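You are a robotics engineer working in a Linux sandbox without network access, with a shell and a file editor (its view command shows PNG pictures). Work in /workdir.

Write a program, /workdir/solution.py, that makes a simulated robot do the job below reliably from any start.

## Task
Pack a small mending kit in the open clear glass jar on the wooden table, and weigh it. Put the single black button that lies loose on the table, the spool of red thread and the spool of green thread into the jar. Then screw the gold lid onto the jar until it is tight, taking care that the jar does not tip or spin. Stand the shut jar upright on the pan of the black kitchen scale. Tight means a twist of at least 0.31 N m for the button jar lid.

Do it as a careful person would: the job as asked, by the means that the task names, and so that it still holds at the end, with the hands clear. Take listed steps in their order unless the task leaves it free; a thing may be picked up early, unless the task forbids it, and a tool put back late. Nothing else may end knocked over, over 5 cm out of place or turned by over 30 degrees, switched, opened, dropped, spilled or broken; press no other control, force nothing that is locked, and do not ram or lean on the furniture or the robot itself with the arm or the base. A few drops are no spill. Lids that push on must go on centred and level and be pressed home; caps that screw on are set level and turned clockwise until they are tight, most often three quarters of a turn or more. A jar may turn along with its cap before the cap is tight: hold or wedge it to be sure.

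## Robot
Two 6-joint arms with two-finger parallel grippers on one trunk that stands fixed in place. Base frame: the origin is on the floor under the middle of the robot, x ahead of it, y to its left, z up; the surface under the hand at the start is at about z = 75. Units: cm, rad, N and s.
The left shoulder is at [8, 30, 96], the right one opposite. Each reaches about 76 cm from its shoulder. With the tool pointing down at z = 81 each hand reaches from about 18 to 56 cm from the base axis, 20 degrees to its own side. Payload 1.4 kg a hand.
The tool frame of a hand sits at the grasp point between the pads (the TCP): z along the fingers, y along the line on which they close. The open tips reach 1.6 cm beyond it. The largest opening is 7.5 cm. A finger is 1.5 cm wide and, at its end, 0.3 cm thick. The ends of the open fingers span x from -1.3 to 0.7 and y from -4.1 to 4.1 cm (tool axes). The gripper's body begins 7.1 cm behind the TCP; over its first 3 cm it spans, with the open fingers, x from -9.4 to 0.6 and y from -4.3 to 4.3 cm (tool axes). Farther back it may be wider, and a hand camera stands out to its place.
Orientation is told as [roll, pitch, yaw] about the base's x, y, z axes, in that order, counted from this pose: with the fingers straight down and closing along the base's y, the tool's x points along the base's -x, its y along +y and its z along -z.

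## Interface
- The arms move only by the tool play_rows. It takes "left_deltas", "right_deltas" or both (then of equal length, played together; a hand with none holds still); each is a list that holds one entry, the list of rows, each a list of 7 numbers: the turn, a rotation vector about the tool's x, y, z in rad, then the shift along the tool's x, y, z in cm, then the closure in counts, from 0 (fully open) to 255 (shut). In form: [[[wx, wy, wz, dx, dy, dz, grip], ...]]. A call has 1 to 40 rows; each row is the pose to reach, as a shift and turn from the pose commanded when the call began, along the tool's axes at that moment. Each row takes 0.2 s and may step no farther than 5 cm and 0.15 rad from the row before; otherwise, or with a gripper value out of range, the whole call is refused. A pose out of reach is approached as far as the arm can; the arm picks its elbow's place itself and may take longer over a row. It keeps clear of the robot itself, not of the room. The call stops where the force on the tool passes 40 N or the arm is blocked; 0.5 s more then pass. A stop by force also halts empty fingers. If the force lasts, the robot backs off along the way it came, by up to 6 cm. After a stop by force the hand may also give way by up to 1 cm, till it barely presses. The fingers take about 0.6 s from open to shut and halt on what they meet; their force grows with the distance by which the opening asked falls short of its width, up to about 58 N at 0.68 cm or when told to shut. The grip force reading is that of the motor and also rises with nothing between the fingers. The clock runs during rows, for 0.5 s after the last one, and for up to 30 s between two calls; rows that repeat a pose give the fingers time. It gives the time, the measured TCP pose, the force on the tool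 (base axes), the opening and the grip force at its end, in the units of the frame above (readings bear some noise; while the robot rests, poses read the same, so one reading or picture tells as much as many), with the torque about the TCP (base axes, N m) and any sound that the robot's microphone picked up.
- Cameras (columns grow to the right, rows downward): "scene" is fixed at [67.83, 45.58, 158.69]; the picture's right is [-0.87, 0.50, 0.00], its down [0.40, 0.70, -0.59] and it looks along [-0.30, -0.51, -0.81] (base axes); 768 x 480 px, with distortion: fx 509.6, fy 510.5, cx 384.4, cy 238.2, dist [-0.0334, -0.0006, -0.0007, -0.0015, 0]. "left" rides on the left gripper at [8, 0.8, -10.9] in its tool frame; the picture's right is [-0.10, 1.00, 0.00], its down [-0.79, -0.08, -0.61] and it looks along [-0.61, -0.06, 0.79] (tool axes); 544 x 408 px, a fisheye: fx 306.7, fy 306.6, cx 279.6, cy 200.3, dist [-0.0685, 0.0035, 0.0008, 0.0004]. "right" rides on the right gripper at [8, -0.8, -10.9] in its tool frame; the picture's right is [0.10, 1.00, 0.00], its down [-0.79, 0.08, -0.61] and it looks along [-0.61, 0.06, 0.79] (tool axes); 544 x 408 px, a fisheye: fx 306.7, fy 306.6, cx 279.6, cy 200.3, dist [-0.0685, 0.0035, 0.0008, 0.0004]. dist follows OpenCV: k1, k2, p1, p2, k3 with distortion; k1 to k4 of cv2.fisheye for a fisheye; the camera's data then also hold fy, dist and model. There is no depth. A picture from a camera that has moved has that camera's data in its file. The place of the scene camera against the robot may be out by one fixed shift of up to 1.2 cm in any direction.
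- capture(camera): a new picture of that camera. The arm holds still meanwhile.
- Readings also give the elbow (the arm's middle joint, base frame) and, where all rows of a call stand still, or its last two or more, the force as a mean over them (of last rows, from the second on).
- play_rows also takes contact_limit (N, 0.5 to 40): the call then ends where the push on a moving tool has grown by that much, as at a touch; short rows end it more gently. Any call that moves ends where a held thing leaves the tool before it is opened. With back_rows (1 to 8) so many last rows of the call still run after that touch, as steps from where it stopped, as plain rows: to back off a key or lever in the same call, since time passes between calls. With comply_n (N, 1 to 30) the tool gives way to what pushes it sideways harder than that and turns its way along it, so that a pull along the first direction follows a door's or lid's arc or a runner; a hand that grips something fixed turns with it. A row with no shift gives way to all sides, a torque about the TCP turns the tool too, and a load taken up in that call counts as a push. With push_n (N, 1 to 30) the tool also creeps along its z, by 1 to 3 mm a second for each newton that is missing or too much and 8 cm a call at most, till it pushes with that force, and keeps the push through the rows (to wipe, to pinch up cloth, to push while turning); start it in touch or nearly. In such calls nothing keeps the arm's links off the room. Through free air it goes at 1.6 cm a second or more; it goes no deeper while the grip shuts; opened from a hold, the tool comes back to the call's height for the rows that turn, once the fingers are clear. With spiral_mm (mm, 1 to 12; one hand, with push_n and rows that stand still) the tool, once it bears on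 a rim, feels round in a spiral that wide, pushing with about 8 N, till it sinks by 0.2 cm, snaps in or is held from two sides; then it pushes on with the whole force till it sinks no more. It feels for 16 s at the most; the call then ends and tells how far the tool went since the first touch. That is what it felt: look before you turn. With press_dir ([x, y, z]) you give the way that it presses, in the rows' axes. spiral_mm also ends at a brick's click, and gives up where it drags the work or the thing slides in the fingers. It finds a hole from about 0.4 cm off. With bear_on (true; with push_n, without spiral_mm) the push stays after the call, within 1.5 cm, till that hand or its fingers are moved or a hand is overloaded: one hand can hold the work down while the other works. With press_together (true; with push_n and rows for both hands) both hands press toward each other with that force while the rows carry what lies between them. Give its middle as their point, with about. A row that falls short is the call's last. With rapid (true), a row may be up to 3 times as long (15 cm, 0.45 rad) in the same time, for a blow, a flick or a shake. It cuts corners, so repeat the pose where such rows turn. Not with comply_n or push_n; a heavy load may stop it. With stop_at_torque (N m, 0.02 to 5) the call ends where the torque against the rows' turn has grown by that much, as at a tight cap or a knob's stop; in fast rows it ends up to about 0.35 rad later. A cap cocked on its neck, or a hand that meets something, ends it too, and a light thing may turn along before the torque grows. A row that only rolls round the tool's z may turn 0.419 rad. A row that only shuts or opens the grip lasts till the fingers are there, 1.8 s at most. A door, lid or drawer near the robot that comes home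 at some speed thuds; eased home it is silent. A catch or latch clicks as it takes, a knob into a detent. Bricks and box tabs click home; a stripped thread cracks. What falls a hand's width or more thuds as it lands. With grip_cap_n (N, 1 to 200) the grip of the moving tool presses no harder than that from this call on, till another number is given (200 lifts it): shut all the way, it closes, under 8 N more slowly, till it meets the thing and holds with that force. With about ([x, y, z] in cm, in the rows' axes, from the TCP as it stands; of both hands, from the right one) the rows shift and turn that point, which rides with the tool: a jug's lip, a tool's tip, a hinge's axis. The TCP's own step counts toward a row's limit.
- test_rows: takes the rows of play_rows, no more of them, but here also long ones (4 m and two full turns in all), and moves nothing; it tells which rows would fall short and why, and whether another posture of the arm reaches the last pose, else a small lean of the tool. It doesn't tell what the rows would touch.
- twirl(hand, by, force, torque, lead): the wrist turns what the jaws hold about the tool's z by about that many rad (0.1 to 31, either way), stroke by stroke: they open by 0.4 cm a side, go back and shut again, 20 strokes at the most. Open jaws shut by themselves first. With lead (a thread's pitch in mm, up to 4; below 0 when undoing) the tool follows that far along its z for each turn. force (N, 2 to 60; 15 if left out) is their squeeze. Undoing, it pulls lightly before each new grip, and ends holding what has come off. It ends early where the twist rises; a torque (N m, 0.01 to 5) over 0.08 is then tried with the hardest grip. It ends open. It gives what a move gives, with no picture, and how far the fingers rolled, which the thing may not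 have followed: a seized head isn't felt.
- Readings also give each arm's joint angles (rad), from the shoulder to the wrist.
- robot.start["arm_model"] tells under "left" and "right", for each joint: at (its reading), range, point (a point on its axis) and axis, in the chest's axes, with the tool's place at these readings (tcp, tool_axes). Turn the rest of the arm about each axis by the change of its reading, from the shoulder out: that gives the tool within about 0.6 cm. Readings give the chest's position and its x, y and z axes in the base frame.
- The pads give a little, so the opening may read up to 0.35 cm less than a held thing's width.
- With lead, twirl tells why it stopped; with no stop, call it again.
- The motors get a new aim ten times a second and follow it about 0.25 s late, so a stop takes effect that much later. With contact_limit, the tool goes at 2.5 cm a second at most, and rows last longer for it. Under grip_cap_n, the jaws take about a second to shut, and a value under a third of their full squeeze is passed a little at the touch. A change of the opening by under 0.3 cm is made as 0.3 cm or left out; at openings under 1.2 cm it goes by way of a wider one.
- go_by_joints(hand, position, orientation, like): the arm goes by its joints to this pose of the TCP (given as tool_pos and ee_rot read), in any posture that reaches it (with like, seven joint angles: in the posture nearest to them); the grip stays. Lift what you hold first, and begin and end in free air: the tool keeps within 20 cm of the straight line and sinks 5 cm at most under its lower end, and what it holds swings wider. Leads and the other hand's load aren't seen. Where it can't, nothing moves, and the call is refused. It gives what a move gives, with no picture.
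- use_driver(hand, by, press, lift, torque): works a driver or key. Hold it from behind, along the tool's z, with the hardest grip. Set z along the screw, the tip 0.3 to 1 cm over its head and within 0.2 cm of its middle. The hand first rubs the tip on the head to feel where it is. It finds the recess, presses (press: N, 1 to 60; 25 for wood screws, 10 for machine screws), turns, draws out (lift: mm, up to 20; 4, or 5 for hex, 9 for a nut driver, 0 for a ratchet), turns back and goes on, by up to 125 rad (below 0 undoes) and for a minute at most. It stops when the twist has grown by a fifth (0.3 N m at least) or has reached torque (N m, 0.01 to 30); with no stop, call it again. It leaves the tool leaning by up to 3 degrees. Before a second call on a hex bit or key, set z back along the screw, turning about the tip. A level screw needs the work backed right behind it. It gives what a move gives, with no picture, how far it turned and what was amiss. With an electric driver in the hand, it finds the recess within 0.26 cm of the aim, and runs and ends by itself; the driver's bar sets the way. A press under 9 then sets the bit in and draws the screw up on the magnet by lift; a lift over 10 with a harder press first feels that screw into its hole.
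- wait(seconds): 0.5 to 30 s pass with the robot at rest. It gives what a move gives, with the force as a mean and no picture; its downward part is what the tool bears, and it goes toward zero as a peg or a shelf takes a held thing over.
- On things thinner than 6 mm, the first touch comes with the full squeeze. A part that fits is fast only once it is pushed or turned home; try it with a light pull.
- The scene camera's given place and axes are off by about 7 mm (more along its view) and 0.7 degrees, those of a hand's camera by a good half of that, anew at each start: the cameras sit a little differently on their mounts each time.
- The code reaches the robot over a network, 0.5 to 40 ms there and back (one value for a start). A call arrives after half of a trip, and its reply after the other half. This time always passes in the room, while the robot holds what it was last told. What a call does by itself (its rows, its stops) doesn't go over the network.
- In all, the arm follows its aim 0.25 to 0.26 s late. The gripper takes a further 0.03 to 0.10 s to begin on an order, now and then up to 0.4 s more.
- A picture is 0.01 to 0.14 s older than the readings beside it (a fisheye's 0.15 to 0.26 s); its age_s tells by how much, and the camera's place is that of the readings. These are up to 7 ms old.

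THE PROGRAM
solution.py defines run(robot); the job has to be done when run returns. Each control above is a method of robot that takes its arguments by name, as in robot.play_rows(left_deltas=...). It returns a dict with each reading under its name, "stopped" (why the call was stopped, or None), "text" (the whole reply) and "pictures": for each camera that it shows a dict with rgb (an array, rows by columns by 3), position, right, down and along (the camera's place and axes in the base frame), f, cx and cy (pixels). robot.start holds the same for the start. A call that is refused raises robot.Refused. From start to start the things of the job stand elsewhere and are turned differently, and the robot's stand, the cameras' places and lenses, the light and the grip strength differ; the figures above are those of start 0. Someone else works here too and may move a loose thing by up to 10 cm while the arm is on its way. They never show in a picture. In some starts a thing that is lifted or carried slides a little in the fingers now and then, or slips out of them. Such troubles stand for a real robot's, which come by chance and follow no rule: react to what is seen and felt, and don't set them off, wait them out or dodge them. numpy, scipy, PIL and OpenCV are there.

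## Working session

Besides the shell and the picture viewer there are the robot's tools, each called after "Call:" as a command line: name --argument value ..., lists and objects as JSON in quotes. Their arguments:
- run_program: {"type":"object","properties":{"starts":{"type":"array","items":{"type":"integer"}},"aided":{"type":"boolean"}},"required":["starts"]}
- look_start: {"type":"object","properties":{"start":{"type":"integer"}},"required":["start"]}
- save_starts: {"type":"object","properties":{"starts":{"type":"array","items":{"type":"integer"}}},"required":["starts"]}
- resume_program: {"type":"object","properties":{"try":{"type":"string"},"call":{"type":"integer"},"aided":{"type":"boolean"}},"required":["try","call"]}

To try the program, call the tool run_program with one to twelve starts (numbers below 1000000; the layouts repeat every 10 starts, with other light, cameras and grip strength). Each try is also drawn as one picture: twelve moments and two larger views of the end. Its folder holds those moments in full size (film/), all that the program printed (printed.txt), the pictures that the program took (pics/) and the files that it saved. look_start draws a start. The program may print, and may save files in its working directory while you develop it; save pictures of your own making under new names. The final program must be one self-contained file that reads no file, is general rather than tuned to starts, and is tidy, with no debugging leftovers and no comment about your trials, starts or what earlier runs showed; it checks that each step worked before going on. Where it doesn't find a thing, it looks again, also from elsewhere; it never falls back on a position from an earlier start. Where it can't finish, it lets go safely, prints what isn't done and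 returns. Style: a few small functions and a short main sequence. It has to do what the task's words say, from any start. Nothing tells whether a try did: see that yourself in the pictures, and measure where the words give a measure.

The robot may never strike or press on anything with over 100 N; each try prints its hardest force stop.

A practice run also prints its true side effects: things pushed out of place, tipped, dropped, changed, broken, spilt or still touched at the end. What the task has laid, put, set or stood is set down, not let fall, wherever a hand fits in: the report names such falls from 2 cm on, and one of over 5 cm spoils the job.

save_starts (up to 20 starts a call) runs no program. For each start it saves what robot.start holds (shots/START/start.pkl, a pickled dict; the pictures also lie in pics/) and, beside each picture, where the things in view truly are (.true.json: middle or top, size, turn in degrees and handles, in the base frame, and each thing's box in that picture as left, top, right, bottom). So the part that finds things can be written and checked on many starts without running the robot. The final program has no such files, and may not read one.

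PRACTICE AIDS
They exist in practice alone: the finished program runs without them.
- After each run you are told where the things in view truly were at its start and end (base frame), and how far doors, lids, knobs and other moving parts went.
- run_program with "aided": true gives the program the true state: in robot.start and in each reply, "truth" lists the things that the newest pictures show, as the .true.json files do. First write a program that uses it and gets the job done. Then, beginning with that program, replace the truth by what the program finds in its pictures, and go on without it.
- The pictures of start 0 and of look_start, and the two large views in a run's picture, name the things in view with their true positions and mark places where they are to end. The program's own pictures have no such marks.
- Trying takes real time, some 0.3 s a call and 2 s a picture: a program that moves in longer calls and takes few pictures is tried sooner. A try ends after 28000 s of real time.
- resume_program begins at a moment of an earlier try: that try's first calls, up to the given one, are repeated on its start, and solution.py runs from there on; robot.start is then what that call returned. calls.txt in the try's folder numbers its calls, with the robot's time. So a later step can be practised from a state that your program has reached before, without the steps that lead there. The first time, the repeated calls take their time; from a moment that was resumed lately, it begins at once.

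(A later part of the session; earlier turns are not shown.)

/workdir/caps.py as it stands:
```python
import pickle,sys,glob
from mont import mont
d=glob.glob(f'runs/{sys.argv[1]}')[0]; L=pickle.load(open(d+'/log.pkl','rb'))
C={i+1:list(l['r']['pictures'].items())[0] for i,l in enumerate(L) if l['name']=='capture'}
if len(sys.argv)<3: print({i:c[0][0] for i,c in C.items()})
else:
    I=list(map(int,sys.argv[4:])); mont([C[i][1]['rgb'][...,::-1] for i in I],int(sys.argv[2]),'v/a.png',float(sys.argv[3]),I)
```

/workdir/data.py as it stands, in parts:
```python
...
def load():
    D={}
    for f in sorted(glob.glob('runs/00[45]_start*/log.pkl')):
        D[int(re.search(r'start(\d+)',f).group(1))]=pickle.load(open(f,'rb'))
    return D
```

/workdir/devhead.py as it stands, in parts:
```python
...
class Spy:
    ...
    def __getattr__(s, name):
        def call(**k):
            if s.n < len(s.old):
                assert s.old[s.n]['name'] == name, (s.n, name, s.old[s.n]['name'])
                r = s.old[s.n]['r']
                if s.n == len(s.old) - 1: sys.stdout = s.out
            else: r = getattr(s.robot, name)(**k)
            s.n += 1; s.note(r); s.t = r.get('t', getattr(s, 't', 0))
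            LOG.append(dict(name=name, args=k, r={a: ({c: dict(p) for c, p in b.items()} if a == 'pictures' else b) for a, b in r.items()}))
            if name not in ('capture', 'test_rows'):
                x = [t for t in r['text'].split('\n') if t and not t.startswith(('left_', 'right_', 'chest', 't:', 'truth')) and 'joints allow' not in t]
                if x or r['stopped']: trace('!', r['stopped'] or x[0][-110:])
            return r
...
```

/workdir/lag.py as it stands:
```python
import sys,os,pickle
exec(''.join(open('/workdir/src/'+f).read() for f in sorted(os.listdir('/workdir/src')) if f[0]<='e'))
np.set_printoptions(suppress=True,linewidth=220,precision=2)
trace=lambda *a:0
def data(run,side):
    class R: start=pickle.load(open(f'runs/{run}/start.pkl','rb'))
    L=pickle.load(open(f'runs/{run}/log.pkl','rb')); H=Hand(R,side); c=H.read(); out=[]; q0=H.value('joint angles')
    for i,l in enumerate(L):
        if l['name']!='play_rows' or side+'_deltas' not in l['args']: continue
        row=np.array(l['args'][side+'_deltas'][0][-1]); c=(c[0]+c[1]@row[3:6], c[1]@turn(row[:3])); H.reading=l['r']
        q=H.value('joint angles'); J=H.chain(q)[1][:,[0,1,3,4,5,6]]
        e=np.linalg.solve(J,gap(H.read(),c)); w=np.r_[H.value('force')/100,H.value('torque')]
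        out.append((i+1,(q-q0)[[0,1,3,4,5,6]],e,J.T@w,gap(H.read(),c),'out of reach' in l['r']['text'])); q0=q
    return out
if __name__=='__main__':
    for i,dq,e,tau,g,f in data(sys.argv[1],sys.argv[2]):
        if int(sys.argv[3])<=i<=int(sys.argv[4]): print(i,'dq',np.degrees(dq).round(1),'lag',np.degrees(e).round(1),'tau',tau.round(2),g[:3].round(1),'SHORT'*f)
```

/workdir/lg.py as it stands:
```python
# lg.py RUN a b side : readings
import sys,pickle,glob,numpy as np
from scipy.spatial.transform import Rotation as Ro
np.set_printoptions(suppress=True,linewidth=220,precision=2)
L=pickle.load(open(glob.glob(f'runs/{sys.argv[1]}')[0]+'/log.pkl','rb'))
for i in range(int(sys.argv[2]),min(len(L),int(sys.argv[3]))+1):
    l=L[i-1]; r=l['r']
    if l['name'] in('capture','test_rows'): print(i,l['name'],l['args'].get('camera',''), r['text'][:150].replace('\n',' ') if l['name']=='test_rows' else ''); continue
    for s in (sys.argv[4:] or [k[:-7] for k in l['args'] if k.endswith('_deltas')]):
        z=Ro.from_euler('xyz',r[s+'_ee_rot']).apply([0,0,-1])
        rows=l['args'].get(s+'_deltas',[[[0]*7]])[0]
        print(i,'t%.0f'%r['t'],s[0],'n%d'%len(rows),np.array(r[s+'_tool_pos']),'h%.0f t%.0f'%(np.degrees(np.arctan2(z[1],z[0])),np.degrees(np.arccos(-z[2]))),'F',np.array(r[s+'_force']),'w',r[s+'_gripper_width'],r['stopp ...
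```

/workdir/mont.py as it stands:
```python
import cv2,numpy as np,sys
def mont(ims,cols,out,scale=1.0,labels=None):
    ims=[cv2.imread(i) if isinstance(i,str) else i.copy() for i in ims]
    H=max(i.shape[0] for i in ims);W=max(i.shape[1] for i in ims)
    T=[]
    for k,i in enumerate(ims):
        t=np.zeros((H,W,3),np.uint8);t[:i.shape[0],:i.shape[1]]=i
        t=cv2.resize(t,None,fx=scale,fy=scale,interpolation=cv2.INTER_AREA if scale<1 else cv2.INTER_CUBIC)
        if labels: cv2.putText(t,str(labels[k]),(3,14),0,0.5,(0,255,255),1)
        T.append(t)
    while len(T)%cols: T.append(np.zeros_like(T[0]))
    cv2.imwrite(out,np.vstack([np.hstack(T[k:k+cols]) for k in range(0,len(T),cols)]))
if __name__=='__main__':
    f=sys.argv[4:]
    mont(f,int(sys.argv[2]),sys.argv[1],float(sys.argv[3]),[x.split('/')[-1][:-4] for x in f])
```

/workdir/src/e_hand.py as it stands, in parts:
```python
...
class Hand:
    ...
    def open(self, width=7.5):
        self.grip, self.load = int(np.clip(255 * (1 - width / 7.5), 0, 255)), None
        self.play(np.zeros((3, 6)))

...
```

Call:
run_program --starts '[0,2,3,4,5,8]'

```text
start 0: the program ran to its end; ended at 825 s after 535 calls; force stops 0; side effects: button jar tipped; picture: runs/019_start0/film.png
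truly, at the start (base frame, cm): button middle [29.3, -6.5, 75.2], turned 44.0 degrees; button jar middle [43.1, 1.0, 79.9], turned -104.0 degrees; thread spool middle [47.7, -27.2, 77.1], turned 169.0 degrees; thread spool middle [38.0, -19.4, 77.1], turned -147.0 degrees; kitchen scale pan top [69.8, 4.8, 76.8], turned -96.0 degrees; button middle [53.7, 24.0, 76.6], turned 116.0 degrees; button middle [54.3, 25.1, 76.2], turned 5.0 degrees; button middle [53.7, 24.0, 75.9], turned 180.0 degrees; button dish middle [55.0, 24.0, 77.1], turned -180.0 degrees; button middle [54.3, 22.9, 76.2], turned -69.0 degrees; button middle [55.7, 25.1, 76.6], turned 79.0 degrees; button middle [55.7, 22.9, 76.6], turned 42.0 degrees; button middle [56.3, 24.0, 76.2], turned -32.0 degrees; blank card middle [55.0, -38.0, 75.0], turned -102.0 degrees; blank card middle [56.2, -23.5, 75.0], turned -71.0 degrees; button jar lid middle [41.0, 10.0, 75.7], turned -180.0 degrees
truly, at the end (base frame, cm): button middle [52.6, -2.2, 76.4], turned 171.0 degrees; button jar middle [52.9, 2.1, 78.5], turned -9.0 degrees; thread spool middle [53.1, 0.0, 76.7], turned -8.0 degrees; thread spool middle [53.6, 4.6, 77.1], turned -3.0 degrees; kitchen scale pan top [69.9, 4.8, 76.8], turned -96.0 degrees; blank card middle [55.0, -38.0, 75.0], turned -102.0 degrees; button middle [53.7, 24.0, 76.6], turned 116.0 degrees; button middle [54.3, 25.1, 76.2], turned 5.0 degrees; button middle [53.7, 24.0, 75.9], turned 180.0 degrees; glue stick middle [57.0, -50.0, 79.8], turned -180.0 degrees; button dish middle [55.0, 24.0, 77.1], turned -180.0 degrees; button middle [55.7, 25.1, 76.6], turned 79.0 degrees; button middle [54.3, 22.9, 76.2], turned -69.0 degrees; button middle [55.7, 22.9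, 76.6], turned 42.0 degrees; button middle [56.3, 24.0, 76.2], turned -32.0 degrees; blank card middle [56.2, -23.5, 75.0], turned -71.0 degrees
truly, parts that move: kitchen scale tare button slides from 0 (shut) to 2 (open) mm: -0 at the start, -0 to -0 on the way, -0 at the end; label printer power button slides from 0 (shut) to 2 (open) mm: -0 at the start, -0 to -0 on the way, -0 at the end
Stopped: the shut jar is not to be seen. Not done: stand the jar on the scale.

start 2: the program ran to its end; ended at 636 s after 426 calls; force stops 1, the hardest at 40 N; side effects: button jar was dropped, not set down; picture: runs/019_start2/film.png
truly, at the start (base frame, cm): button middle [22.4, -21.6, 75.2], turned 33.0 degrees; button jar middle [41.3, -12.4, 79.9], turned 83.0 degrees; thread spool middle [27.6, -9.9, 77.1], turned -178.0 degrees; thread spool middle [30.9, -25.8, 77.1], turned -11.0 degrees; kitchen scale pan top [64.8, 4.8, 76.8], turned -96.0 degrees; button middle [48.7, 24.0, 76.6], turned 116.0 degrees; button middle [49.3, 25.1, 76.2], turned 5.0 degrees; button middle [48.7, 24.0, 75.9], turned 180.0 degrees; button dish middle [50.0, 24.0, 77.1], turned -180.0 degrees; button middle [50.7, 25.1, 76.6], turned 79.0 degrees; button middle [49.3, 22.9, 76.2], turned -69.0 degrees; button middle [50.7, 25.1, 75.9], turned -106.0 degrees; button middle [50.7, 22.9, 76.6], turned 42.0 degrees; button middle [51.3, 24.0, 76.2], turned -32.0 degrees; blank card middle [50.0, -38.0, 75.0], turned -102.0 degrees; blank card middle [51.2, -23.5, 75.0], turned -71.0 degrees
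truly, at the end (base frame, cm): button middle [42.8, -9.4, 75.6], turned 5.0 degrees; button jar middle [41.0, -8.4, 79.9], turned 86.0 degrees; thread spool middle [40.1, -9.0, 76.8], turned 33.0 degrees; thread spool middle [41.7, -8.3, 77.7], turned 0.0 degrees; kitchen scale pan top [64.8, 4.8, 76.8], turned -96.0 degrees; blank card middle [50.0, -38.0, 75.0], turned -102.0 degrees; glue stick middle [52.0, -50.0, 79.8], turned -180.0 degrees; button middle [48.7, 24.0, 76.6], turned 116.0 degrees; button jar lid middle [41.0, -8.4, 84.7], turned 120.0 degrees; button middle [49.3, 25.1, 76.2], turned 5.0 degrees; button dish middle [50.0, 24.0, 77.1], turned -180.0 degrees; button middle [49.3, 22.9, 76.2], turned -69.0 degrees; button middle [50.7, 25.1, 76.6], turned 79.0 degrees; button middle [50.7, 25.1, 75.9], turned -106.0 degrees; button middle [50.7, 22.9, 76.6], turned 42.0 degrees; button middle [51.3, 24.0, 76.2], turned -32.0 degrees
truly, parts that move: kitchen scale tare button slides from 0 (shut) to 2 (open) mm: -0 at the start, -0 to -0 on the way, -0 at the end; label printer power button slides from 0 (shut) to 2 (open) mm: -0 at the start, -0 to -0 on the way, -0 at the end
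Stopped: the lid is not where it was. Not done: set the lid on the jar; screw it tight; stand the jar on the scale.

start 3: the program ran to its end; ended at 369 s after 267 calls; force stops 0; side effects: none; picture: runs/019_start3/film.png
truly, at the start (base frame, cm): button middle [19.1, -1.9, 75.2], turned -65.0 degrees; button jar middle [37.2, 3.3, 79.9], turned -161.0 degrees; thread spool middle [35.5, -12.1, 77.1], turned -161.0 degrees; thread spool middle [35.0, -27.3, 77.1], turned -86.0 degrees; kitchen scale pan top [64.8, 14.8, 76.8], turned -96.0 degrees; button middle [48.7, 34.0, 76.6], turned 116.0 degrees; button middle [49.3, 32.9, 76.2], turned -69.0 degrees; button jar lid middle [36.0, 20.0, 75.7], turned -180.0 degrees; button middle [48.7, 34.0, 75.9], turned 180.0 degrees; button dish middle [50.0, 34.0, 77.1], turned -180.0 degrees; blank card middle [50.0, -28.0, 75.0], turned -102.0 degrees; button middle [49.3, 35.1, 76.2], turned 5.0 degrees; button middle [50.7, 32.9, 76.6], turned 42.0 degrees; button middle [50.7, 35.1, 76.6], turned 79.0 degrees; glue stick middle [52.0, -40.0, 79.8], turned -180.0 degrees; button middle [51.3, 34.0, 76.2], turned -32.0 degrees
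truly, at the end (base frame, cm): button middle [65.3, 14.4, 77.4], turned 86.0 degrees; button jar middle [65.1, 14.4, 81.7], turned -145.0 degrees; thread spool middle [66.6, 15.4, 79.7], turned -95.0 degrees; thread spool middle [64.7, 14.3, 83.8], turned -38.0 degrees; kitchen scale pan top [64.8, 14.8, 76.8], turned -96.0 degrees; button middle [48.7, 34.0, 76.6], turned 116.0 degrees; glue stick middle [52.0, -40.0, 79.8], turned -180.0 degrees; button middle [49.3, 35.1, 76.2], turned 5.0 degrees; button middle [49.3, 32.9, 76.2], turned -69.0 degrees; button dish middle [50.0, 34.0, 77.1], turned -180.0 degrees; button middle [50.7, 35.1, 76.6], turned 79.0 degrees; button middle [50.7, 32.9, 76.6], turned 42.0 degrees; button middle [50.7, 35.1, 75.9], turned -106.0 degrees; button middle [51.3, 34.0, 76.2], turned -32.0 degrees; blank card middle [50.0, -28.0, 75.0], turned -102.0 degrees; plotter pen middle [51.7, -46.4, 75.8], turned -103.0 degrees
truly, parts that move: kitchen scale tare button slides from 0 (shut) to 2 (open) mm: -0 at the start, -0 to -0 on the way, -0 at the end; label printer power button slides from 0 (shut) to 2 (open) mm: -0 at the start, -0 to -0 on the way, -0 at the end

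start 4: the program ran to its end; ended at 705 s after 534 calls; force stops 0; side effects: none; picture: runs/019_start4/film.png
truly, at the start (base frame, cm): button middle [37.1, -3.4, 75.2], turned -117.0 degrees; button jar middle [40.3, -10.2, 79.9], turned 172.0 degrees; thread spool middle [37.5, -20.5, 77.1], turned 94.0 degrees; thread spool middle [47.5, -20.5, 77.1], turned -18.0 degrees; kitchen scale pan top [69.8, 9.8, 76.8], turned -96.0 degrees; button middle [53.7, 29.0, 76.6], turned 116.0 degrees; button middle [53.7, 29.0, 75.9], turned 180.0 degrees; button middle [54.3, 30.1, 76.2], turned 5.0 degrees; button middle [54.3, 27.9, 76.2], turned -69.0 degrees; button dish middle [55.0, 29.0, 77.1], turned -180.0 degrees; button jar lid middle [41.0, 15.0, 75.7], turned -180.0 degrees; button middle [55.7, 30.1, 76.6], turned 79.0 degrees; button middle [55.7, 27.9, 76.6], turned 42.0 degrees; blank card middle [55.0, -33.0, 75.0], turned -102.0 degrees; button middle [56.3, 29.0, 76.2], turned -32.0 degrees; blank card middle [56.2, -18.5, 75.0], turned -71.0 degrees
truly, at the end (base frame, cm): 
truly, parts that move: kitchen scale tare button slides from 0 (shut) to 2 (open) mm: -0 at the start, -0 to -0 on the way, -0 at the end; label printer power button slides from 0 (shut) to 2 (open) mm: -0 at the start, -0 to -0 on the way, -0 at the end
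Stopped: the lid does not go onto the neck. Not done: set the lid on the jar; screw it tight; stand the jar on the scale.

start 5: the program ran to its end; ended at 464 s after 344 calls; force stops 0; side effects: none; picture: runs/019_start5/film.png
truly, at the start (base frame, cm): button middle [33.3, -20.7, 75.2], turned 94.0 degrees; button jar middle [35.5, -8.7, 79.9], turned 22.0 degrees; thread spool middle [49.5, -30.0, 77.1], turned -13.0 degrees; thread spool middle [31.6, -28.4, 77.1], turned -12.0 degrees; kitchen scale pan top [74.8, 4.8, 76.8], turned -96.0 degrees; button middle [58.7, 24.0, 76.6], turned 116.0 degrees; button middle [59.3, 25.1, 76.2], turned 5.0 degrees; button jar lid middle [46.0, 10.0, 75.7], turned -180.0 degrees; button dish middle [60.0, 24.0, 77.1], turned -180.0 degrees; button middle [59.3, 22.9, 76.2], turned -69.0 degrees; button middle [60.7, 25.1, 76.6], turned 79.0 degrees; blank card middle [60.0, -38.0, 75.0], turned -102.0 degrees; button middle [60.7, 25.1, 75.9], turned -106.0 degrees; button middle [60.7, 22.9, 76.6], turned 42.0 degrees; blank card middle [61.2, -23.5, 75.0], turned -71.0 degrees; button middle [61.3, 24.0, 76.2], turned -32.0 degrees
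truly, at the end (base frame, cm): button middle [35.5, -8.3, 75.6], turned 150.0 degrees; button jar middle [35.8, -9.8, 79.9], turned 28.0 degrees; thread spool middle [36.5, -11.4, 77.5], turned 22.0 degrees; thread spool middle [35.5, -9.4, 81.6], turned 28.0 degrees; kitchen scale pan top [74.8, 4.8, 76.8], turned -96.0 degrees; button jar lid middle [47.5, 9.6, 75.7], turned 169.0 degrees; button middle [58.7, 24.0, 76.6], turned 116.0 degrees; button middle [59.3, 25.1, 76.2], turned 5.0 degrees; button dish middle [60.0, 24.0, 77.1], turned -180.0 degrees; button middle [59.3, 22.9, 76.2], turned -69.0 degrees; button middle [60.7, 25.1, 76.6], turned 79.0 degrees; blank card middle [60.0, -38.0, 75.0], turned -102.0 degrees
truly, parts that move: kitchen scale tare button slides from 0 (shut) to 2 (open) mm: -0 at the start, -0 to -0 on the way, -0 at the end; label printer power button slides from 0 (shut) to 2 (open) mm: -0 at the start, -0 to -0 on the way, -0 at the end
Stopped: the lid does not go onto the neck. Not done: set the lid on the jar; screw it tight; stand the jar on the scale.

start 8: the program ran to its end; ended at 586 s after 414 calls; force stops 0; side effects: none; picture: runs/019_start8/film.png
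truly, at the start (base frame, cm): button middle [22.0, 7.5, 75.2], turned 132.0 degrees; button jar middle [35.1, 6.7, 79.9], turned -80.0 degrees; thread spool middle [31.7, -23.3, 77.1], turned -35.0 degrees; thread spool middle [22.4, -17.2, 77.1], turned -28.0 degrees; kitchen scale pan top [64.8, 14.8, 76.8], turned -96.0 degrees; button middle [48.7, 34.0, 76.6], turned 116.0 degrees; button middle [49.3, 32.9, 76.2], turned -69.0 degrees; button middle [48.7, 34.0, 75.9], turned 180.0 degrees; button dish middle [50.0, 34.0, 77.1], turned -180.0 degrees; button middle [49.3, 35.1, 76.2], turned 5.0 degrees; button jar lid middle [36.0, 20.0, 75.7], turned -180.0 degrees; button middle [50.7, 32.9, 76.6], turned 42.0 degrees; blank card middle [50.0, -28.0, 75.0], turned -102.0 degrees; button middle [50.7, 35.1, 76.6], turned 79.0 degrees; button middle [51.3, 34.0, 76.2], turned -32.0 degrees; glue stick middle [52.0, -40.0, 79.8], turned -180.0 degrees
truly, at the end (base frame, cm): button middle [35.3, 5.0, 75.6], turned 146.0 degrees; button jar middle [36.5, 3.6, 79.9], turned -61.0 degrees; thread spool middle [37.3, 3.0, 76.8], turned -47.0 degrees; thread spool middle [35.6, 3.8, 78.0], turned 47.0 degrees; kitchen scale pan top [64.8, 14.8, 76.8], turned -96.0 degrees; button middle [48.7, 34.0, 76.6], turned 116.0 degrees; glue stick middle [52.0, -40.0, 79.8], turned -180.0 degrees; button middle [49.3, 35.1, 76.2], turned 5.0 degrees; button middle [49.3, 32.9, 76.2], turned -69.0 degrees; button dish middle [50.0, 34.0, 77.1], turned -180.0 degrees; button middle [50.7, 35.1, 76.6], turned 79.0 degrees; button middle [50.7, 32.9, 76.6], turned 42.0 degrees; button middle [51.3, 34.0, 76.2], turned -32.0 degrees; plotter pen middle [51.7, -46.4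, 75.8], turned -103.0 degrees; blank card middle [50.0, -28.0, 75.0], turned -102.0 degrees; button jar lid middle [36.5, 3.6, 84.7], turned 161.0 degrees
truly, parts that move: kitchen scale tare button slides from 0 (shut) to 2 (open) mm: -0 at the start, -0 to -0 on the way, -0 at the end
Stopped: the lid is not where it was. Not done: set the lid on the jar; screw it tight; stand the jar on the scale.
```

```bash
cd /workdir
for s in 0 5; do echo == $s; sed -n '/STEP set the lid/,$p' runs/019_start$s/trace.txt | grep -vE 'twist|choose|find the (jar|spool)| ring |fix (left|right) \[(-?[0-9.]+ ){5}' | cut -d' ' -f1,3- | head -48 | tr '\n' '|'; echo; done
```

```text
== 0
#177 STEP set the lid on the jar|#185 find the lid 0.61 [42.51 8.86 76.45] None 2.50|#190 sight 0.52 [-0.61 0.26 0.73]|#190 fix left [-0.61 0.26 0.73] 1.27|#193 shut left 5.96 40.60|#212 shut right 7.08 57.90|#216 lid 0.50 [-0.99 0.09 2.44] 13.00|#219 lid 0.54 [-0.71 -0.13 2.20] 11.00|#225 lid 0.62 [0.12 0.05 -0.05] -4.00|#231 lid 0.47 [-0.14 0.32 2.60] 11.00|#235 lid 0.55 [-0.86 -0.01 2.12] 12.00|#241 lid 0.50 [0.39 0.18 0.95] 0.00|#243 lid 0.50 [-0.88 -0.08 2.79] 11.00|#246 lid 0.53 [-0.99 0.02 2.29] 13.00|#252 lid 0.61 [0.05 0.03 -0.04] -3.00|#254 lid 0.58 [0.05 0.02 -0.03] -3.00|#254 STEP screw it tight|#258 sight 0.69 [-0.10 -0.19 -0.42]|#258 fix left [-0.10 -0.19 -0.42] 0.59|#261 shut left 5.94 57.70|#270 lid 0.62 [0.00 0.01 -0.01] 0.00|#273 shut left 5.96 57.90|#282 lid 0.64 [0.03 0.02 -0.14] -3.00|#285 shut left 5.99 57.80|#294 lid 0.62 [0.00 0.02 -0.14] 0.00|#298 shut left 6.02 58.00|#307 lid 0.62 [-0.00 0.02 -0.23] -1.00|#311 shut left 6.02 57.60|#320 lid 0.63 [-0.03 0.03 -0.27] 0.00|#323 shut left 5.96 57.70|#323 STEP stand the jar on the scale|#328 find the scale 0.69 [69.18 3.96 76.80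] -6.11 25|#331 ! stopped in row 11 (left hand): the held thing left the tool; the commanded pose is now the measured one|#331 FAILED the left hand stopped (stopped in row 11 (left hand): the held thing left the tool; the commanded pose is now the measured one)|#356 find the shut jar 0.38 [60.10 2.69 85.15] None 42|#361 find the shut jar 0.05 [57.16 1.64 85.15] None 2.50|#361 find the shut jar 0.13 [70.06 -2.38 86.95] None 12|#384 find the shut jar 0.38 [60.10 2.69 85.15] None 42|#389 sight 0.32 [1.02 0.65 1.47]|#389 fix left [1.02 0.65 1.47] 1.83|#392 shut left 0.00 44.80|#394 FAILED the fingers missed the shut jar|#400 find the shut jar 0.03 [63.64 -0.43 86.95] None 2.50|#400 find the shut jar 0.12 [70.21 -2.87 85.15] None 12|#423 find the shut jar 0.23 [55.98 7.63 85.15] None 42|#423 FAILED the shut jar is not to be seen|#428 find the shut jar 0.00 [58.52 0.18 86.95] None 2.50|#428 find the shut jar 0.12 [70.15 -2.55 86.95] None 12|
== 5
#114 STEP set the lid on the jar|#128 shut right 7.06 58.60|#135 find the lid 0.66 [46.70 11.18 76.45] None 2.50|#139 sight 0.61 [-0.34 0.19 0.52]|#139 fix left [-0.34 0.19 0.52] 1.41|#142 shut left 5.93 40.40|#148 lid 0.57 [-0.81 0.32 2.63] 13.00|#151 lid 0.63 [-0.81 0.06 2.11] 12.00|#157 lid 0.60 [0.05 0.08 -0.26] -5.00|#160 lid 0.60 [-0.15 -0.02 2.54] 9.00|#162 lid 0.63 [-0.87 0.10 2.09] 12.00|#168 lid 0.59 [0.30 0.35 0.90] 1.00|#170 lid 0.52 [-0.84 0.04 2.91] 12.00|#173 lid 0.63 [-1.04 0.05 2.04] 12.00|#179 lid 0.61 [0.12 0.01 -0.12] -6.00|#185 FAILED the left hand fell short of its goal|#195 FAILED the left hand fell short of its goal|#204 FAILED the left hand fell short of its goal|#214 lid 0.65 [-1.64 -0.04 -0.13] 14.00|#220 lid 0.63 [-1.41 -0.02 -0.04] 9.00|#226 lid 0.59 [-0.89 0.18 -0.15] -3.00|#232 FAILED the left hand fell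 short of its goal|#242 lid 0.58 [-1.56 0.04 0.13] 7.00|#247 FAILED the left hand fell short of its goal|#258 lid 0.58 [-1.59 -0.08 0.10] 3.00|#261 ! stopped in row 5 (left hand): the arm was blocked; the commanded pose is now the measured one|#261 FAILED the left hand stopped (stopped in row 5 (left hand): the arm was blocked; the commanded pose is now the measured one)|#262 ! stops so far: 1|#263 ! stops so far: 1|#264 ! stops so far: 1|#265 ! stops so far: 1|#266 ! stops so far: 1|#267 ! stops so far: 1|#268 ! stops so far: 1|#269 ! stops so far: 1|#270 ! stops so far: 1|#271 lid 0.62 [-1.53 0.08 0.31] 0.00|#272 ! stops so far: 1|#273 ! stops so far: 1|#274 ! stops so far: 1|#275 ! stops so far: 1|#276 ! stops so far: 1|#277 lid 0.65 [-1.33 0.04 0.47] -2.00|#278 ! stops so far: 1|#279 ! stops so far: 1|#280 ! stops so far: 1|#281 ! stops so far: 1|#282 ! stops so far: 1|
```

```bash
cd /workdir && sed -i "s/and 'joints allow' not in t\]/and 'joints allow' not in t and 'stops so far' not in t]/" devhead.py; for s in 2 4 8 3; do echo == $s; sed -n '/STEP set the lid/,$p' runs/019_start$s/trace.txt | grep -vE 'so far|twist|choose|find the (jar|spool)| ring |fix (left|right)' | cut -d' ' -f1,3- | head -17 | cut -c1-90 | tr '\n' '|'; echo; done; grep -h -E 'greenness|inside|mouth|FAILED' runs/019_start[02]/trace.txt | head -24 | cut -d' ' -f3- | tr '\n' '|'; python3 lg.py 019_start0 323 334; python3 caps.py 019_start0 3 0.7 356 361 389 190 258 400
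```

```text
== 2
#151 STEP set the lid on the jar|#167 shut right 6.88 49.50|#174 find the lid 0.68 [36.79 10.81 76.45] None 2.50|#178 sight 0.58 [-0.17 0.13 0.19]|#181 shut left 5.96 50.60|#188 lid 0.62 [-0.54 0.13 2.52] 12.00|#190 lid 0.64 [-0.82 -0.44 1.87] 11.00|#196 lid 0.60 [0.33 0.00 0.03] -7.00|#203 lid 0.61 [0.00 -0.01 0.01] -3.00|#209 lid 0.69 [-0.73 -0.04 0.04] 3.00|#215 lid 0.64 [-0.72 -0.06 0.11] 3.00|#222 lid 0.71 [-0.99 -0.04 0.04] 3.00|#226 lid 0.68 [-1.09 -0.06 0.14] 3.00|#227 ! as far as the arm can: row 2 (row 2: joint 4 at its end (1 is at the shoulder); sho|#232 lid 0.56 [-0.38 -0.08 0.36] -1.00|#234 ! as far as the arm can: row 3 (row 3: joint 4 at its end (1 is at the shoulder); sho|#235 ! as far as the arm can: row 2 (row 2: joint 4 at its end (1 is at the shoulder); sho|
== 4
#117 STEP set the lid on the jar|#133 shut right 7.02 55.00|#140 find the lid 0.65 [40.51 14.89 76.45] None 2.50|#144 sight 0.63 [0.10 0.18 0.02]|#147 shut left 5.94 41.10|#155 lid 0.68 [-0.93 0.05 2.55] 13.00|#158 lid 0.69 [-0.91 -0.04 1.89] 12.00|#164 lid 0.66 [0.28 -0.04 -0.20] -9.00|#170 lid 0.66 [-0.27 0.26 2.70] 9.00|#174 lid 0.71 [-0.83 -0.23 1.97] 12.00|#180 lid 0.66 [0.22 0.42 0.92] 0.00|#183 lid 0.65 [-0.94 -0.01 2.92] 13.00|#186 lid 0.68 [-1.00 0.10 2.55] 12.00|#192 lid 0.68 [0.41 0.49 0.94] 1.00|#195 lid 0.69 [-1.16 -0.21 2.46] 12.00|#199 lid 0.72 [-0.93 0.09 2.05] 12.00|#205 lid 0.68 [0.55 0.46 0.85] 0.00|
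== 8
#141 STEP set the lid on the jar|#144 ! as far as the arm can: row 8 (row 8: joint 4 at its end (1 is at the shoulder); sho|#160 shut right 7.02 57.90|#167 find the lid 0.68 [34.69 20.72 76.45] None 2.50|#171 sight 0.52 [0.04 -0.11 -0.12]|#174 shut left 5.91 40.30|#180 lid 0.62 [-0.63 0.17 2.89] 12.00|#182 lid 0.66 [-0.97 -0.02 2.11] 12.00|#188 lid 0.64 [0.12 0.01 -0.12] -4.00|#194 lid 0.57 [-0.67 0.16 3.10] 10.00|#196 lid 0.66 [-0.98 -0.09 1.94] 11.00|#202 lid 0.63 [0.65 0.10 1.53] -4.00|#206 lid 0.62 [-0.40 0.21 2.88] 8.00|#208 lid 0.65 [-0.81 0.16 2.14] 12.00|#214 lid 0.66 [0.88 0.23 1.67] -2.00|#218 lid 0.62 [-0.40 0.34 2.93] 4.00|#221 lid 0.69 [-0.85 -0.13 2.02] 12.00|
== 3
#131 STEP set the lid on the jar|#146 shut right 7.02 54.80|#153 find the lid 0.66 [36.46 20.10 76.45] None 2.50|#157 sight 0.62 [-0.38 0.20 0.23]|#161 shut left 6.01 41.60|#167 lid 0.54 [-0.59 0.08 2.63] 13.00|#169 lid 0.56 [-0.94 0.02 2.09] 13.00|#175 lid 0.60 [0.16 -0.02 0.04] -1.00|#177 lid 0.62 [0.16 -0.02 0.03] -1.00|#177 STEP screw it tight|#180 sight 0.78 [0.07 -0.04 -0.29]|#183 shut left 5.98 55.30|#192 lid 0.70 [0.14 -0.04 -0.02] -1.00|#195 shut left 6.01 54.80|#204 lid 0.67 [0.12 -0.03 -0.09] -1.00|#207 shut left 5.94 54.40|#216 lid 0.69 [0.11 -0.04 -0.17] -1.00|
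FAILED the right hand stopped (stopped in row 6 (right hand): the held thing left the tool; the commanded pose is now the measured one)|mouth 0.78 [0.03 0.04 -0.11]|inside the button 1.00|mouth 0.61 [0.01 0.03 -0.13]|greenness [-0.20 -0.08 0.01 0.08 0.09]|inside the spool of red thread 0.00|mouth 0.64 [0.08 0.06 -0.19]|greenness [-0.20 -0.08 0.01 0.56 0.57]|inside the spool of green thread 1.00|FAILED the left hand stopped (stopped in row 11 (left hand): the held thing left the tool; the commanded pose is now the measured one)|FAILED the fingers missed the shut jar|FAILED the shut jar is not to be seen|FAILED the shut jar is not to be seen|FAILED the shut jar is not to be seen|FAILED the shut jar is not to be seen|FAILED the shut jar is not to be seen|mouth 0.61 [-0.12 -0.04 0.43]|inside the button 0.00|FAILED the spool of red thread is not where it was|FAILED the spool of red thread keeps moving|mouth 0.65 [-0.25 -0.15 0.34]|greenness [-0.57 -0.53 0.00 0.10 0.12]|inside the spool of red thread 1.00|mouth 0.65 [-0.15 -0.09 0.24]|323 t439 l n6 [43.22  1.44 84.65] h-45 t70 F [ 2.6 -1.4  0.1] w 5.96   
324 t440 r n3 [42.72  1.06 80.85] h106 t53 F [ 4.   1.2 -1.4] w 7.5   
325 t442 r n8 [43.74 -3.76 83.91] h106 t53 F [-0.2  1.3 -3.3] w 7.5   
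326 t444 r n6 [43.76 -3.94 91.53] h107 t53 F [-0.5  0.7 -2.1] w 7.5   
327 t448 r n19 [ 22.75 -36.35 100.35] h-9 t19 F [ 1.3 -1.3  3.3] w 7.5   
328 capture scene 
329 t451 l n7 [42.32  2.18 86.17] h-46 t66 F [-0.7 -0.6 -4.6] w 5.96   
330 t452 l n5 [43.08  1.66 87.85] h-45 t69 F [ 0.1  0.8 -4.2] w 5.96   
331 t456 l n21 [57.58  3.08 92.15] h-33 t74 F [-0.5 -0.4 -0.3] w 0.0 stopped in row 11 (left hand): the held thing left the tool; the commanded pose is now the measured one  
332 t457 l n3 [57.6   3.12 92.14] h-33 t74 F [-0.6  0.   1.1] w 7.48   
333 t459 l n8 [52.63  6.11 93.07] h-33 t74 F [ 3.3 -1.8 -0.8] w 7.48   
334 t460 l n2 [52.63  6.11 93.07] h-33 t74 F [ 3.1 -3.3 -0.8] w 7.48   
```

View /workdir/v/a.png

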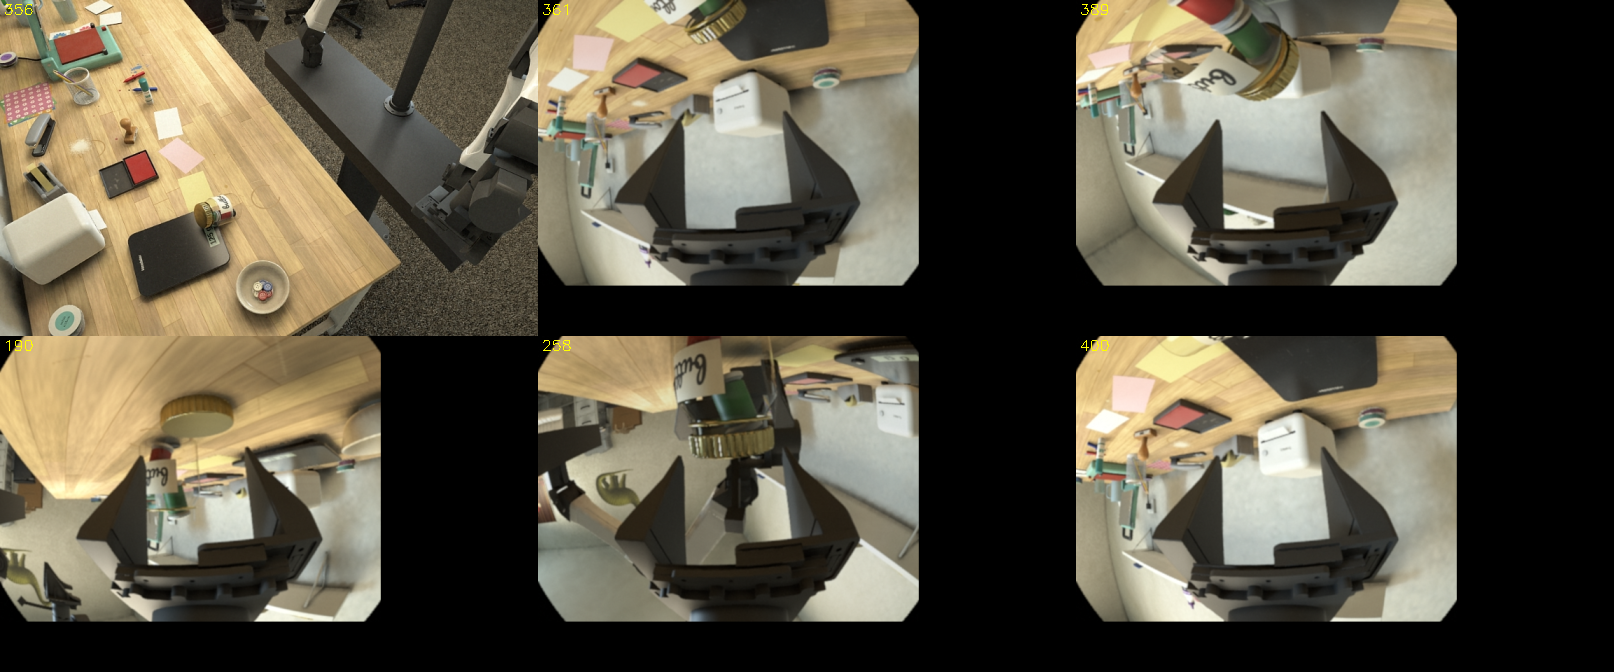

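```bash
cd /workdir && head -40 runs/019_start0/trace.txt | sed -n '/put the button/,/inside/p' | grep -vE 'choose|fix|find the (jar|spool)' | cut -c1-110; python3 lg.py 019_start0 34 40; cat > solution.py <<'E'
import pickle
import numpy as np
def run(robot):
    def show(tag, q):
        robot.capture(camera="left"); r = robot.capture(camera="scene")
        T = r["truth"]; T = T["things"] if isinstance(T, dict) else T
        print(tag, q["left_tool_pos"], q["left_gripper_width"], q["left_finger_force"], q["stopped"], [(t.get("centre"), t.get("tilt")) for t in T if t["name"] == "button jar"])
    L = pickle.load(open("/workdir/runs/019_start0/log.pkl", "rb"))
    show(327, robot.start)
    for i in (329, 330, 331): show(i, robot.play_rows(**L[i - 1]["args"]))
E
```

```text
#23 t30 STEP put the button into the jar
#29 t56 find the button 0.91 [30.78 -7.64 75.35] None 2.50
#33 t61 find the button 0.90 [30.74 -7.63 75.35] None 1
#39 t67 touch right -0.13 2 [-2.40 -2.20 8.60]
#40 t70 shut right 2.04 21.20
#43 t74 ! stopped in row 6 (right hand): the held thing left the tool; the commanded pose is now the measured 
#43 t74 FAILED the right hand stopped (stopped in row 6 (right hand): the held thing left the tool; the comman
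#65 t103 find the button 0.88 [30.00 -8.08 75.35] None 42
34 t63 r n5 [28.27 -5.46 78.06] h44 t18 F [-0.8 -0.4  2.2] w 4.2   
35 t64 r n2 [28.32 -5.48 77.75] h44 t18 F [-1.1 -1.4  2.4] w 4.2   
36 t64 r n2 [28.36 -5.42 77.44] h43 t18 F [ 0.1 -0.3  2.3] w 4.2   
37 t65 r n2 [28.3  -5.45 77.27] h43 t18 F [ 0.3 -1.3  3.7] w 4.2   
38 t66 r n2 [28.28 -5.44 77.25] h43 t18 F [-0.5 -1.6  6.1] w 4.2   
39 t67 r n2 [28.29 -5.46 77.22] h43 t18 F [-2.4 -2.2  8.6] w 4.2   
40 t70 r n6 [28.34 -5.4  77.21] h44 t19 F [-0.6 -1.   9.5] w 2.04   
```

Call:
resume_program --try "019_start0" --call 327 --aided true

```text
start 0: the program ran to its end; ended at 455 s after 11 calls; force stops 0; side effects: none; picture: runs/020_start0/film.png
truly, at the start (base frame, cm): button middle [29.3, -6.5, 75.2], turned 44.0 degrees; button jar middle [43.1, 1.0, 79.9], turned -104.0 degrees; thread spool middle [47.7, -27.2, 77.1], turned 169.0 degrees; thread spool middle [38.0, -19.4, 77.1], turned -147.0 degrees; kitchen scale pan top [69.8, 4.8, 76.8], turned -96.0 degrees; button middle [53.7, 24.0, 76.6], turned 116.0 degrees; button middle [54.3, 25.1, 76.2], turned 5.0 degrees; button middle [53.7, 24.0, 75.9], turned 180.0 degrees; button dish middle [55.0, 24.0, 77.1], turned -180.0 degrees; button middle [54.3, 22.9, 76.2], turned -69.0 degrees; button middle [55.7, 25.1, 76.6], turned 79.0 degrees; button middle [55.7, 22.9, 76.6], turned 42.0 degrees; button middle [56.3, 24.0, 76.2], turned -32.0 degrees; blank card middle [55.0, -38.0, 75.0], turned -102.0 degrees; blank card middle [56.2, -23.5, 75.0], turned -71.0 degrees; button jar lid middle [41.0, 10.0, 75.7], turned -180.0 degrees
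truly, at the end (base frame, cm): button middle [54.2, 3.0, 75.6], turned 27.0 degrees; button jar middle [52.8, 2.5, 79.9], turned -92.0 degrees; thread spool middle [52.2, 1.3, 77.5], turned -134.0 degrees; thread spool middle [52.7, 1.7, 81.8], turned -125.0 degrees; kitchen scale pan top [69.8, 4.8, 76.8], turned -96.0 degrees; button jar lid middle [52.8, 2.5, 84.4], turned -90.0 degrees; kitchen scale tare button middle [58.9, 0.4, 76.9], slid to -0.0 (shut 0.0, open 0.2); kitchen scale middle [68.0, 5.0, 75.9], turned -96.0 degrees; blank card middle [57.4, -9.0, 75.0], turned -96.0 degrees; button middle [55.7, 22.9, 76.6], turned 42.0 degrees; button middle [54.3, 22.9, 76.2], turned -69.0 degrees; button dish middle [55.0, 24.0, 77.1], turned -180.0 degrees; button middle [53.7, 24.0, 76.6], turned 116.0 degrees; button middle [56.3, 24.0, 76.2], turned -32.0 degrees; button middle [55.7, 25.1, 76.6], turned 79.0 degrees; button middle [54.3, 25.1, 76.2], turned 5.0 degrees
truly, parts that move: kitchen scale tare button slides from 0 (shut) to 2 (open) mm: -0 at the start, -0 to -0 on the way, -0 at the end; label printer power button slides from 0 (shut) to 2 (open) mm: -0 at the start, -0 to -0 on the way, -0 at the end
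327 [43.2, 1.38, 84.67] 5.96 58.3 None [([42.8, 1.5, 79.9], 0)]
329 [42.28, 2.18, 86.12] 5.96 57.7 None [([41.6, 2.5, 81.3], 4)]
330 [43.11, 1.66, 87.84] 5.96 58.4 None [([42.7, 1.9, 83.0], 1)]
331 [57.58, 3.19, 92.08] 0.0 44.5 stopped in row 11 (left hand): the held thing left the tool; the commanded pose is now the measured one [([52.8, 2.5, 79.9], 0)]
```

```bash
cd /workdir
cat > lg2.py <<'E'
# lg2.py RUN a b: left/right readings in the (forward, lateral, up) frame of the left heading at call a
import sys,pickle,glob,numpy as np
from scipy.spatial.transform import Rotation as Ro
np.set_printoptions(suppress=True,linewidth=220,precision=2)
L=pickle.load(open(glob.glob(f'runs/{sys.argv[1]}')[0]+'/log.pkl','rb')); F=None
for i in range(int(sys.argv[2]),int(sys.argv[3])+1):
    l=L[i-1]; r=l['r']
    if l['name']!='play_rows': continue
    R=Ro.from_euler('xyz',r['left_ee_rot']); z=R.apply([0,0,-1]); y=R.apply([0,1,0]); h=np.arctan2(z[1],z[0])
    if F is None: F=Ro.from_euler('z',h).as_matrix(); p0=np.array(r['left_tool_pos']); q0=np.array(r['right_tool_pos'])
    print(i,(r['left_tool_pos']-p0)@F,'h%.0f t%.0f r%.1f'%(np.degrees(h),np.degrees(np.arccos(-z[2])),np.degrees(y[2])),(r['left_force']@F).round(0),'R',(r['right_tool_pos']-q0)@F,r['left_gripper_width'])
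E
python3 lg2.py 019_start4 157 192; python3 lag.py 019_start4 left 172 179;  python3 caps.py 019_start4 3 0.9 158 164 174 180 186 192
```

```text
157 [0. 0. 0.] h-77 t56 r4.0 [-2.  0.  0.] R [0. 0. 0.] 5.94
159 [ 0.1   0.06 -0.95] h-77 t56 r3.9 [-1. -1.  1.] R [-0.01  0.    0.  ] 5.94
160 [ 0.81 -0.09 -1.46] h-77 t54 r3.6 [-4. -2.  0.] R [-0.01  0.   -0.01] 5.94
161 [ 0.95 -0.07 -1.63] h-77 t50 r3.3 [-5. -2.  0.] R [0.01 0.01 0.  ] 5.94
162 [ 1.15 -0.05 -1.73] h-77 t45 r3.1 [-6. -3.  0.] R [0.05 0.02 0.02] 5.94
163 [ 1.17 -0.04 -1.73] h-77 t44 r3.2 [-7. -3.  2.] R [0.06 0.06 0.05] 5.94
165 [-0.25 -0.03 -1.36] h-76 t53 r3.9 [ 5.  3. -3.] R [-0.47 -0.13  0.13] 5.94
166 [0.14 0.05 1.87] h-78 t57 r3.4 [ 2. -0. -1.] R [-0.44 -0.1   0.13] 5.94
167 [0.24 0.17 1.79] h-77 t57 r4.1 [-0. -1.  1.] R [-0.44 -0.1   0.13] 5.94
168 [0.16 0.2  1.63] h-77 t57 r4.4 [-3. -1.  0.] R [-0.43 -0.11  0.13] 5.94
169 [0.03 0.1  1.01] h-77 t56 r3.8 [-0.  0.  1.] R [-0.43 -0.11  0.13] 5.94
171 [-0.65 -0.29 -0.36] h-78 t58 r3.9 [ 2.  2. -0.] R [-0.43 -0.11  0.13] 5.94
172 [-0.71 -0.13 -0.21] h-77 t59 r3.7 [ 5.  3. -3.] R [-0.43 -0.11  0.12] 5.94
173 [-0.62 -0.11  0.34] h-77 t59 r3.9 [ 2.  1. -2.] R [-0.43 -0.11  0.12] 5.94
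175 [-0.46  0.22  0.38] h-77 t60 r4.2 [ 1. -0.  2.] R [-0.42 -0.1   0.12] 5.94
176 [ 0.34  0.2  -0.02] h-77 t59 r4.2 [-4. -2.  0.] R [-0.42 -0.1   0.12] 5.94
177 [ 0.67  0.18 -0.22] h-77 t56 r4.2 [-3. -3.  1.] R [-0.42 -0.1   0.12] 5.94
178 [ 0.63  0.14 -0.43] h-77 t50 r3.8 [-1.  1.  1.] R [-0.42 -0.1   0.12] 5.94
179 [ 0.54  0.17 -0.65] h-76 t48 r4.1 [-5. -2. -1.] R [-0.41 -0.1   0.12] 5.94
181 [-0.54 -0.09  1.11] h-77 t59 r3.8 [ 4.  2. -0.] R [-0.38 -0.11  0.13] 5.94
182 [-0.75  0.13  1.23] h-77 t59 r3.9 [ 4.  1. -1.] R [-0.38 -0.11  0.13] 5.94
184 [-0.66  0.1   1.22] h-77 t60 r4.0 [-1. -2.  1.] R [-0.38 -0.11  0.13] 5.94
185 [-0.79  0.16  0.56] h-77 t59 r4.0 [-5. -3. -0.] R [-0.38 -0.11  0.13] 5.94
187 [-0.46  0.22 -0.69] h-77 t59 r4.2 [-1. -0.  4.] R [-0.37 -0.1   0.13] 5.94
188 [ 0.31  0.33 -0.69] h-77 t57 r4.1 [-7. -4.  3.] R [-0.07 -0.    0.09] 5.94
189 [ 0.47  0.33 -0.78] h-76 t54 r3.9 [-7. -3.  3.] R [-0.04 -0.    0.08] 5.94
190 [ 1.01  0.34 -0.82] h-76 t50 r4.5 [-5. -2.  1.] R [-0.04  0.01  0.08] 5.94
191 [ 1.27  0.37 -0.77] h-76 t48 r4.8 [-4. -2.  2.] R [-0.04  0.01  0.08] 5.94
172 dq [-0.3 -0.2  0.7 -1.3 -0.2  0.8] lag [-0.2 -0.8  0.3 -0.6 -0.3  0.5] tau [-0.12  0.88 -0.77 -0.51  0.41 -0.14] [ 0.1 -0.   0.7] 
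173 dq [-0.1 -0.6  0.  -0.1 -0.2  0.2] lag [-0.3 -0.7  0.  -0.2 -0.6  0.1] tau [-0.1   0.97  0.25  0.04  0.22 -0.05] [ 0.1 -0.   0.7] 
175 dq [-0.4  0.5  0.1 -1.7 -0.8  0. ] lag [-0.2  0.7  0.4 -0.7 -0.3 -0.3] tau [ 0.26 -1.1  -0.87 -0.33 -0.12  0.08] [-0.   0.2 -0.7] 
176 dq [ 1.   1.7 -3.2  3.   1.5 -0.3] lag [ 0.1  0.7 -0.5  0.4 -0.  -0.3] tau [ 0.1   0.15  1.18  0.63 -0.21  0.09] [-0.  -0.1 -0.4] 
177 dq [ 0.8  1.1 -3.6  5.3  1.6 -1. ] lag [ 0.2  0.7 -0.7  0.8  0.2 -0.3] tau [ 0.4  -0.15  0.92  0.56 -0.33  0.11] [-0.  -0.1 -0.3] 
178 dq [ 1.1  1.5 -6.6 10.9  3.1 -2. ] lag [ 0.2  0.7 -0.3  0.1  0.5 -0.3] tau [-0.76 -0.41 -0.3  -0.12  0.13 -0.06] [ 0.  -0.1 -0.5] 
179 dq [ 0.3  0.7 -1.9  3.1  1.2 -0.8] lag [ 0.2  0.8 -0.3  0.   0.2 -0.2] tau [-0.18  0.77  1.77  1.04 -0.06  0.13] [-0.  -0.1 -0.5] 
```

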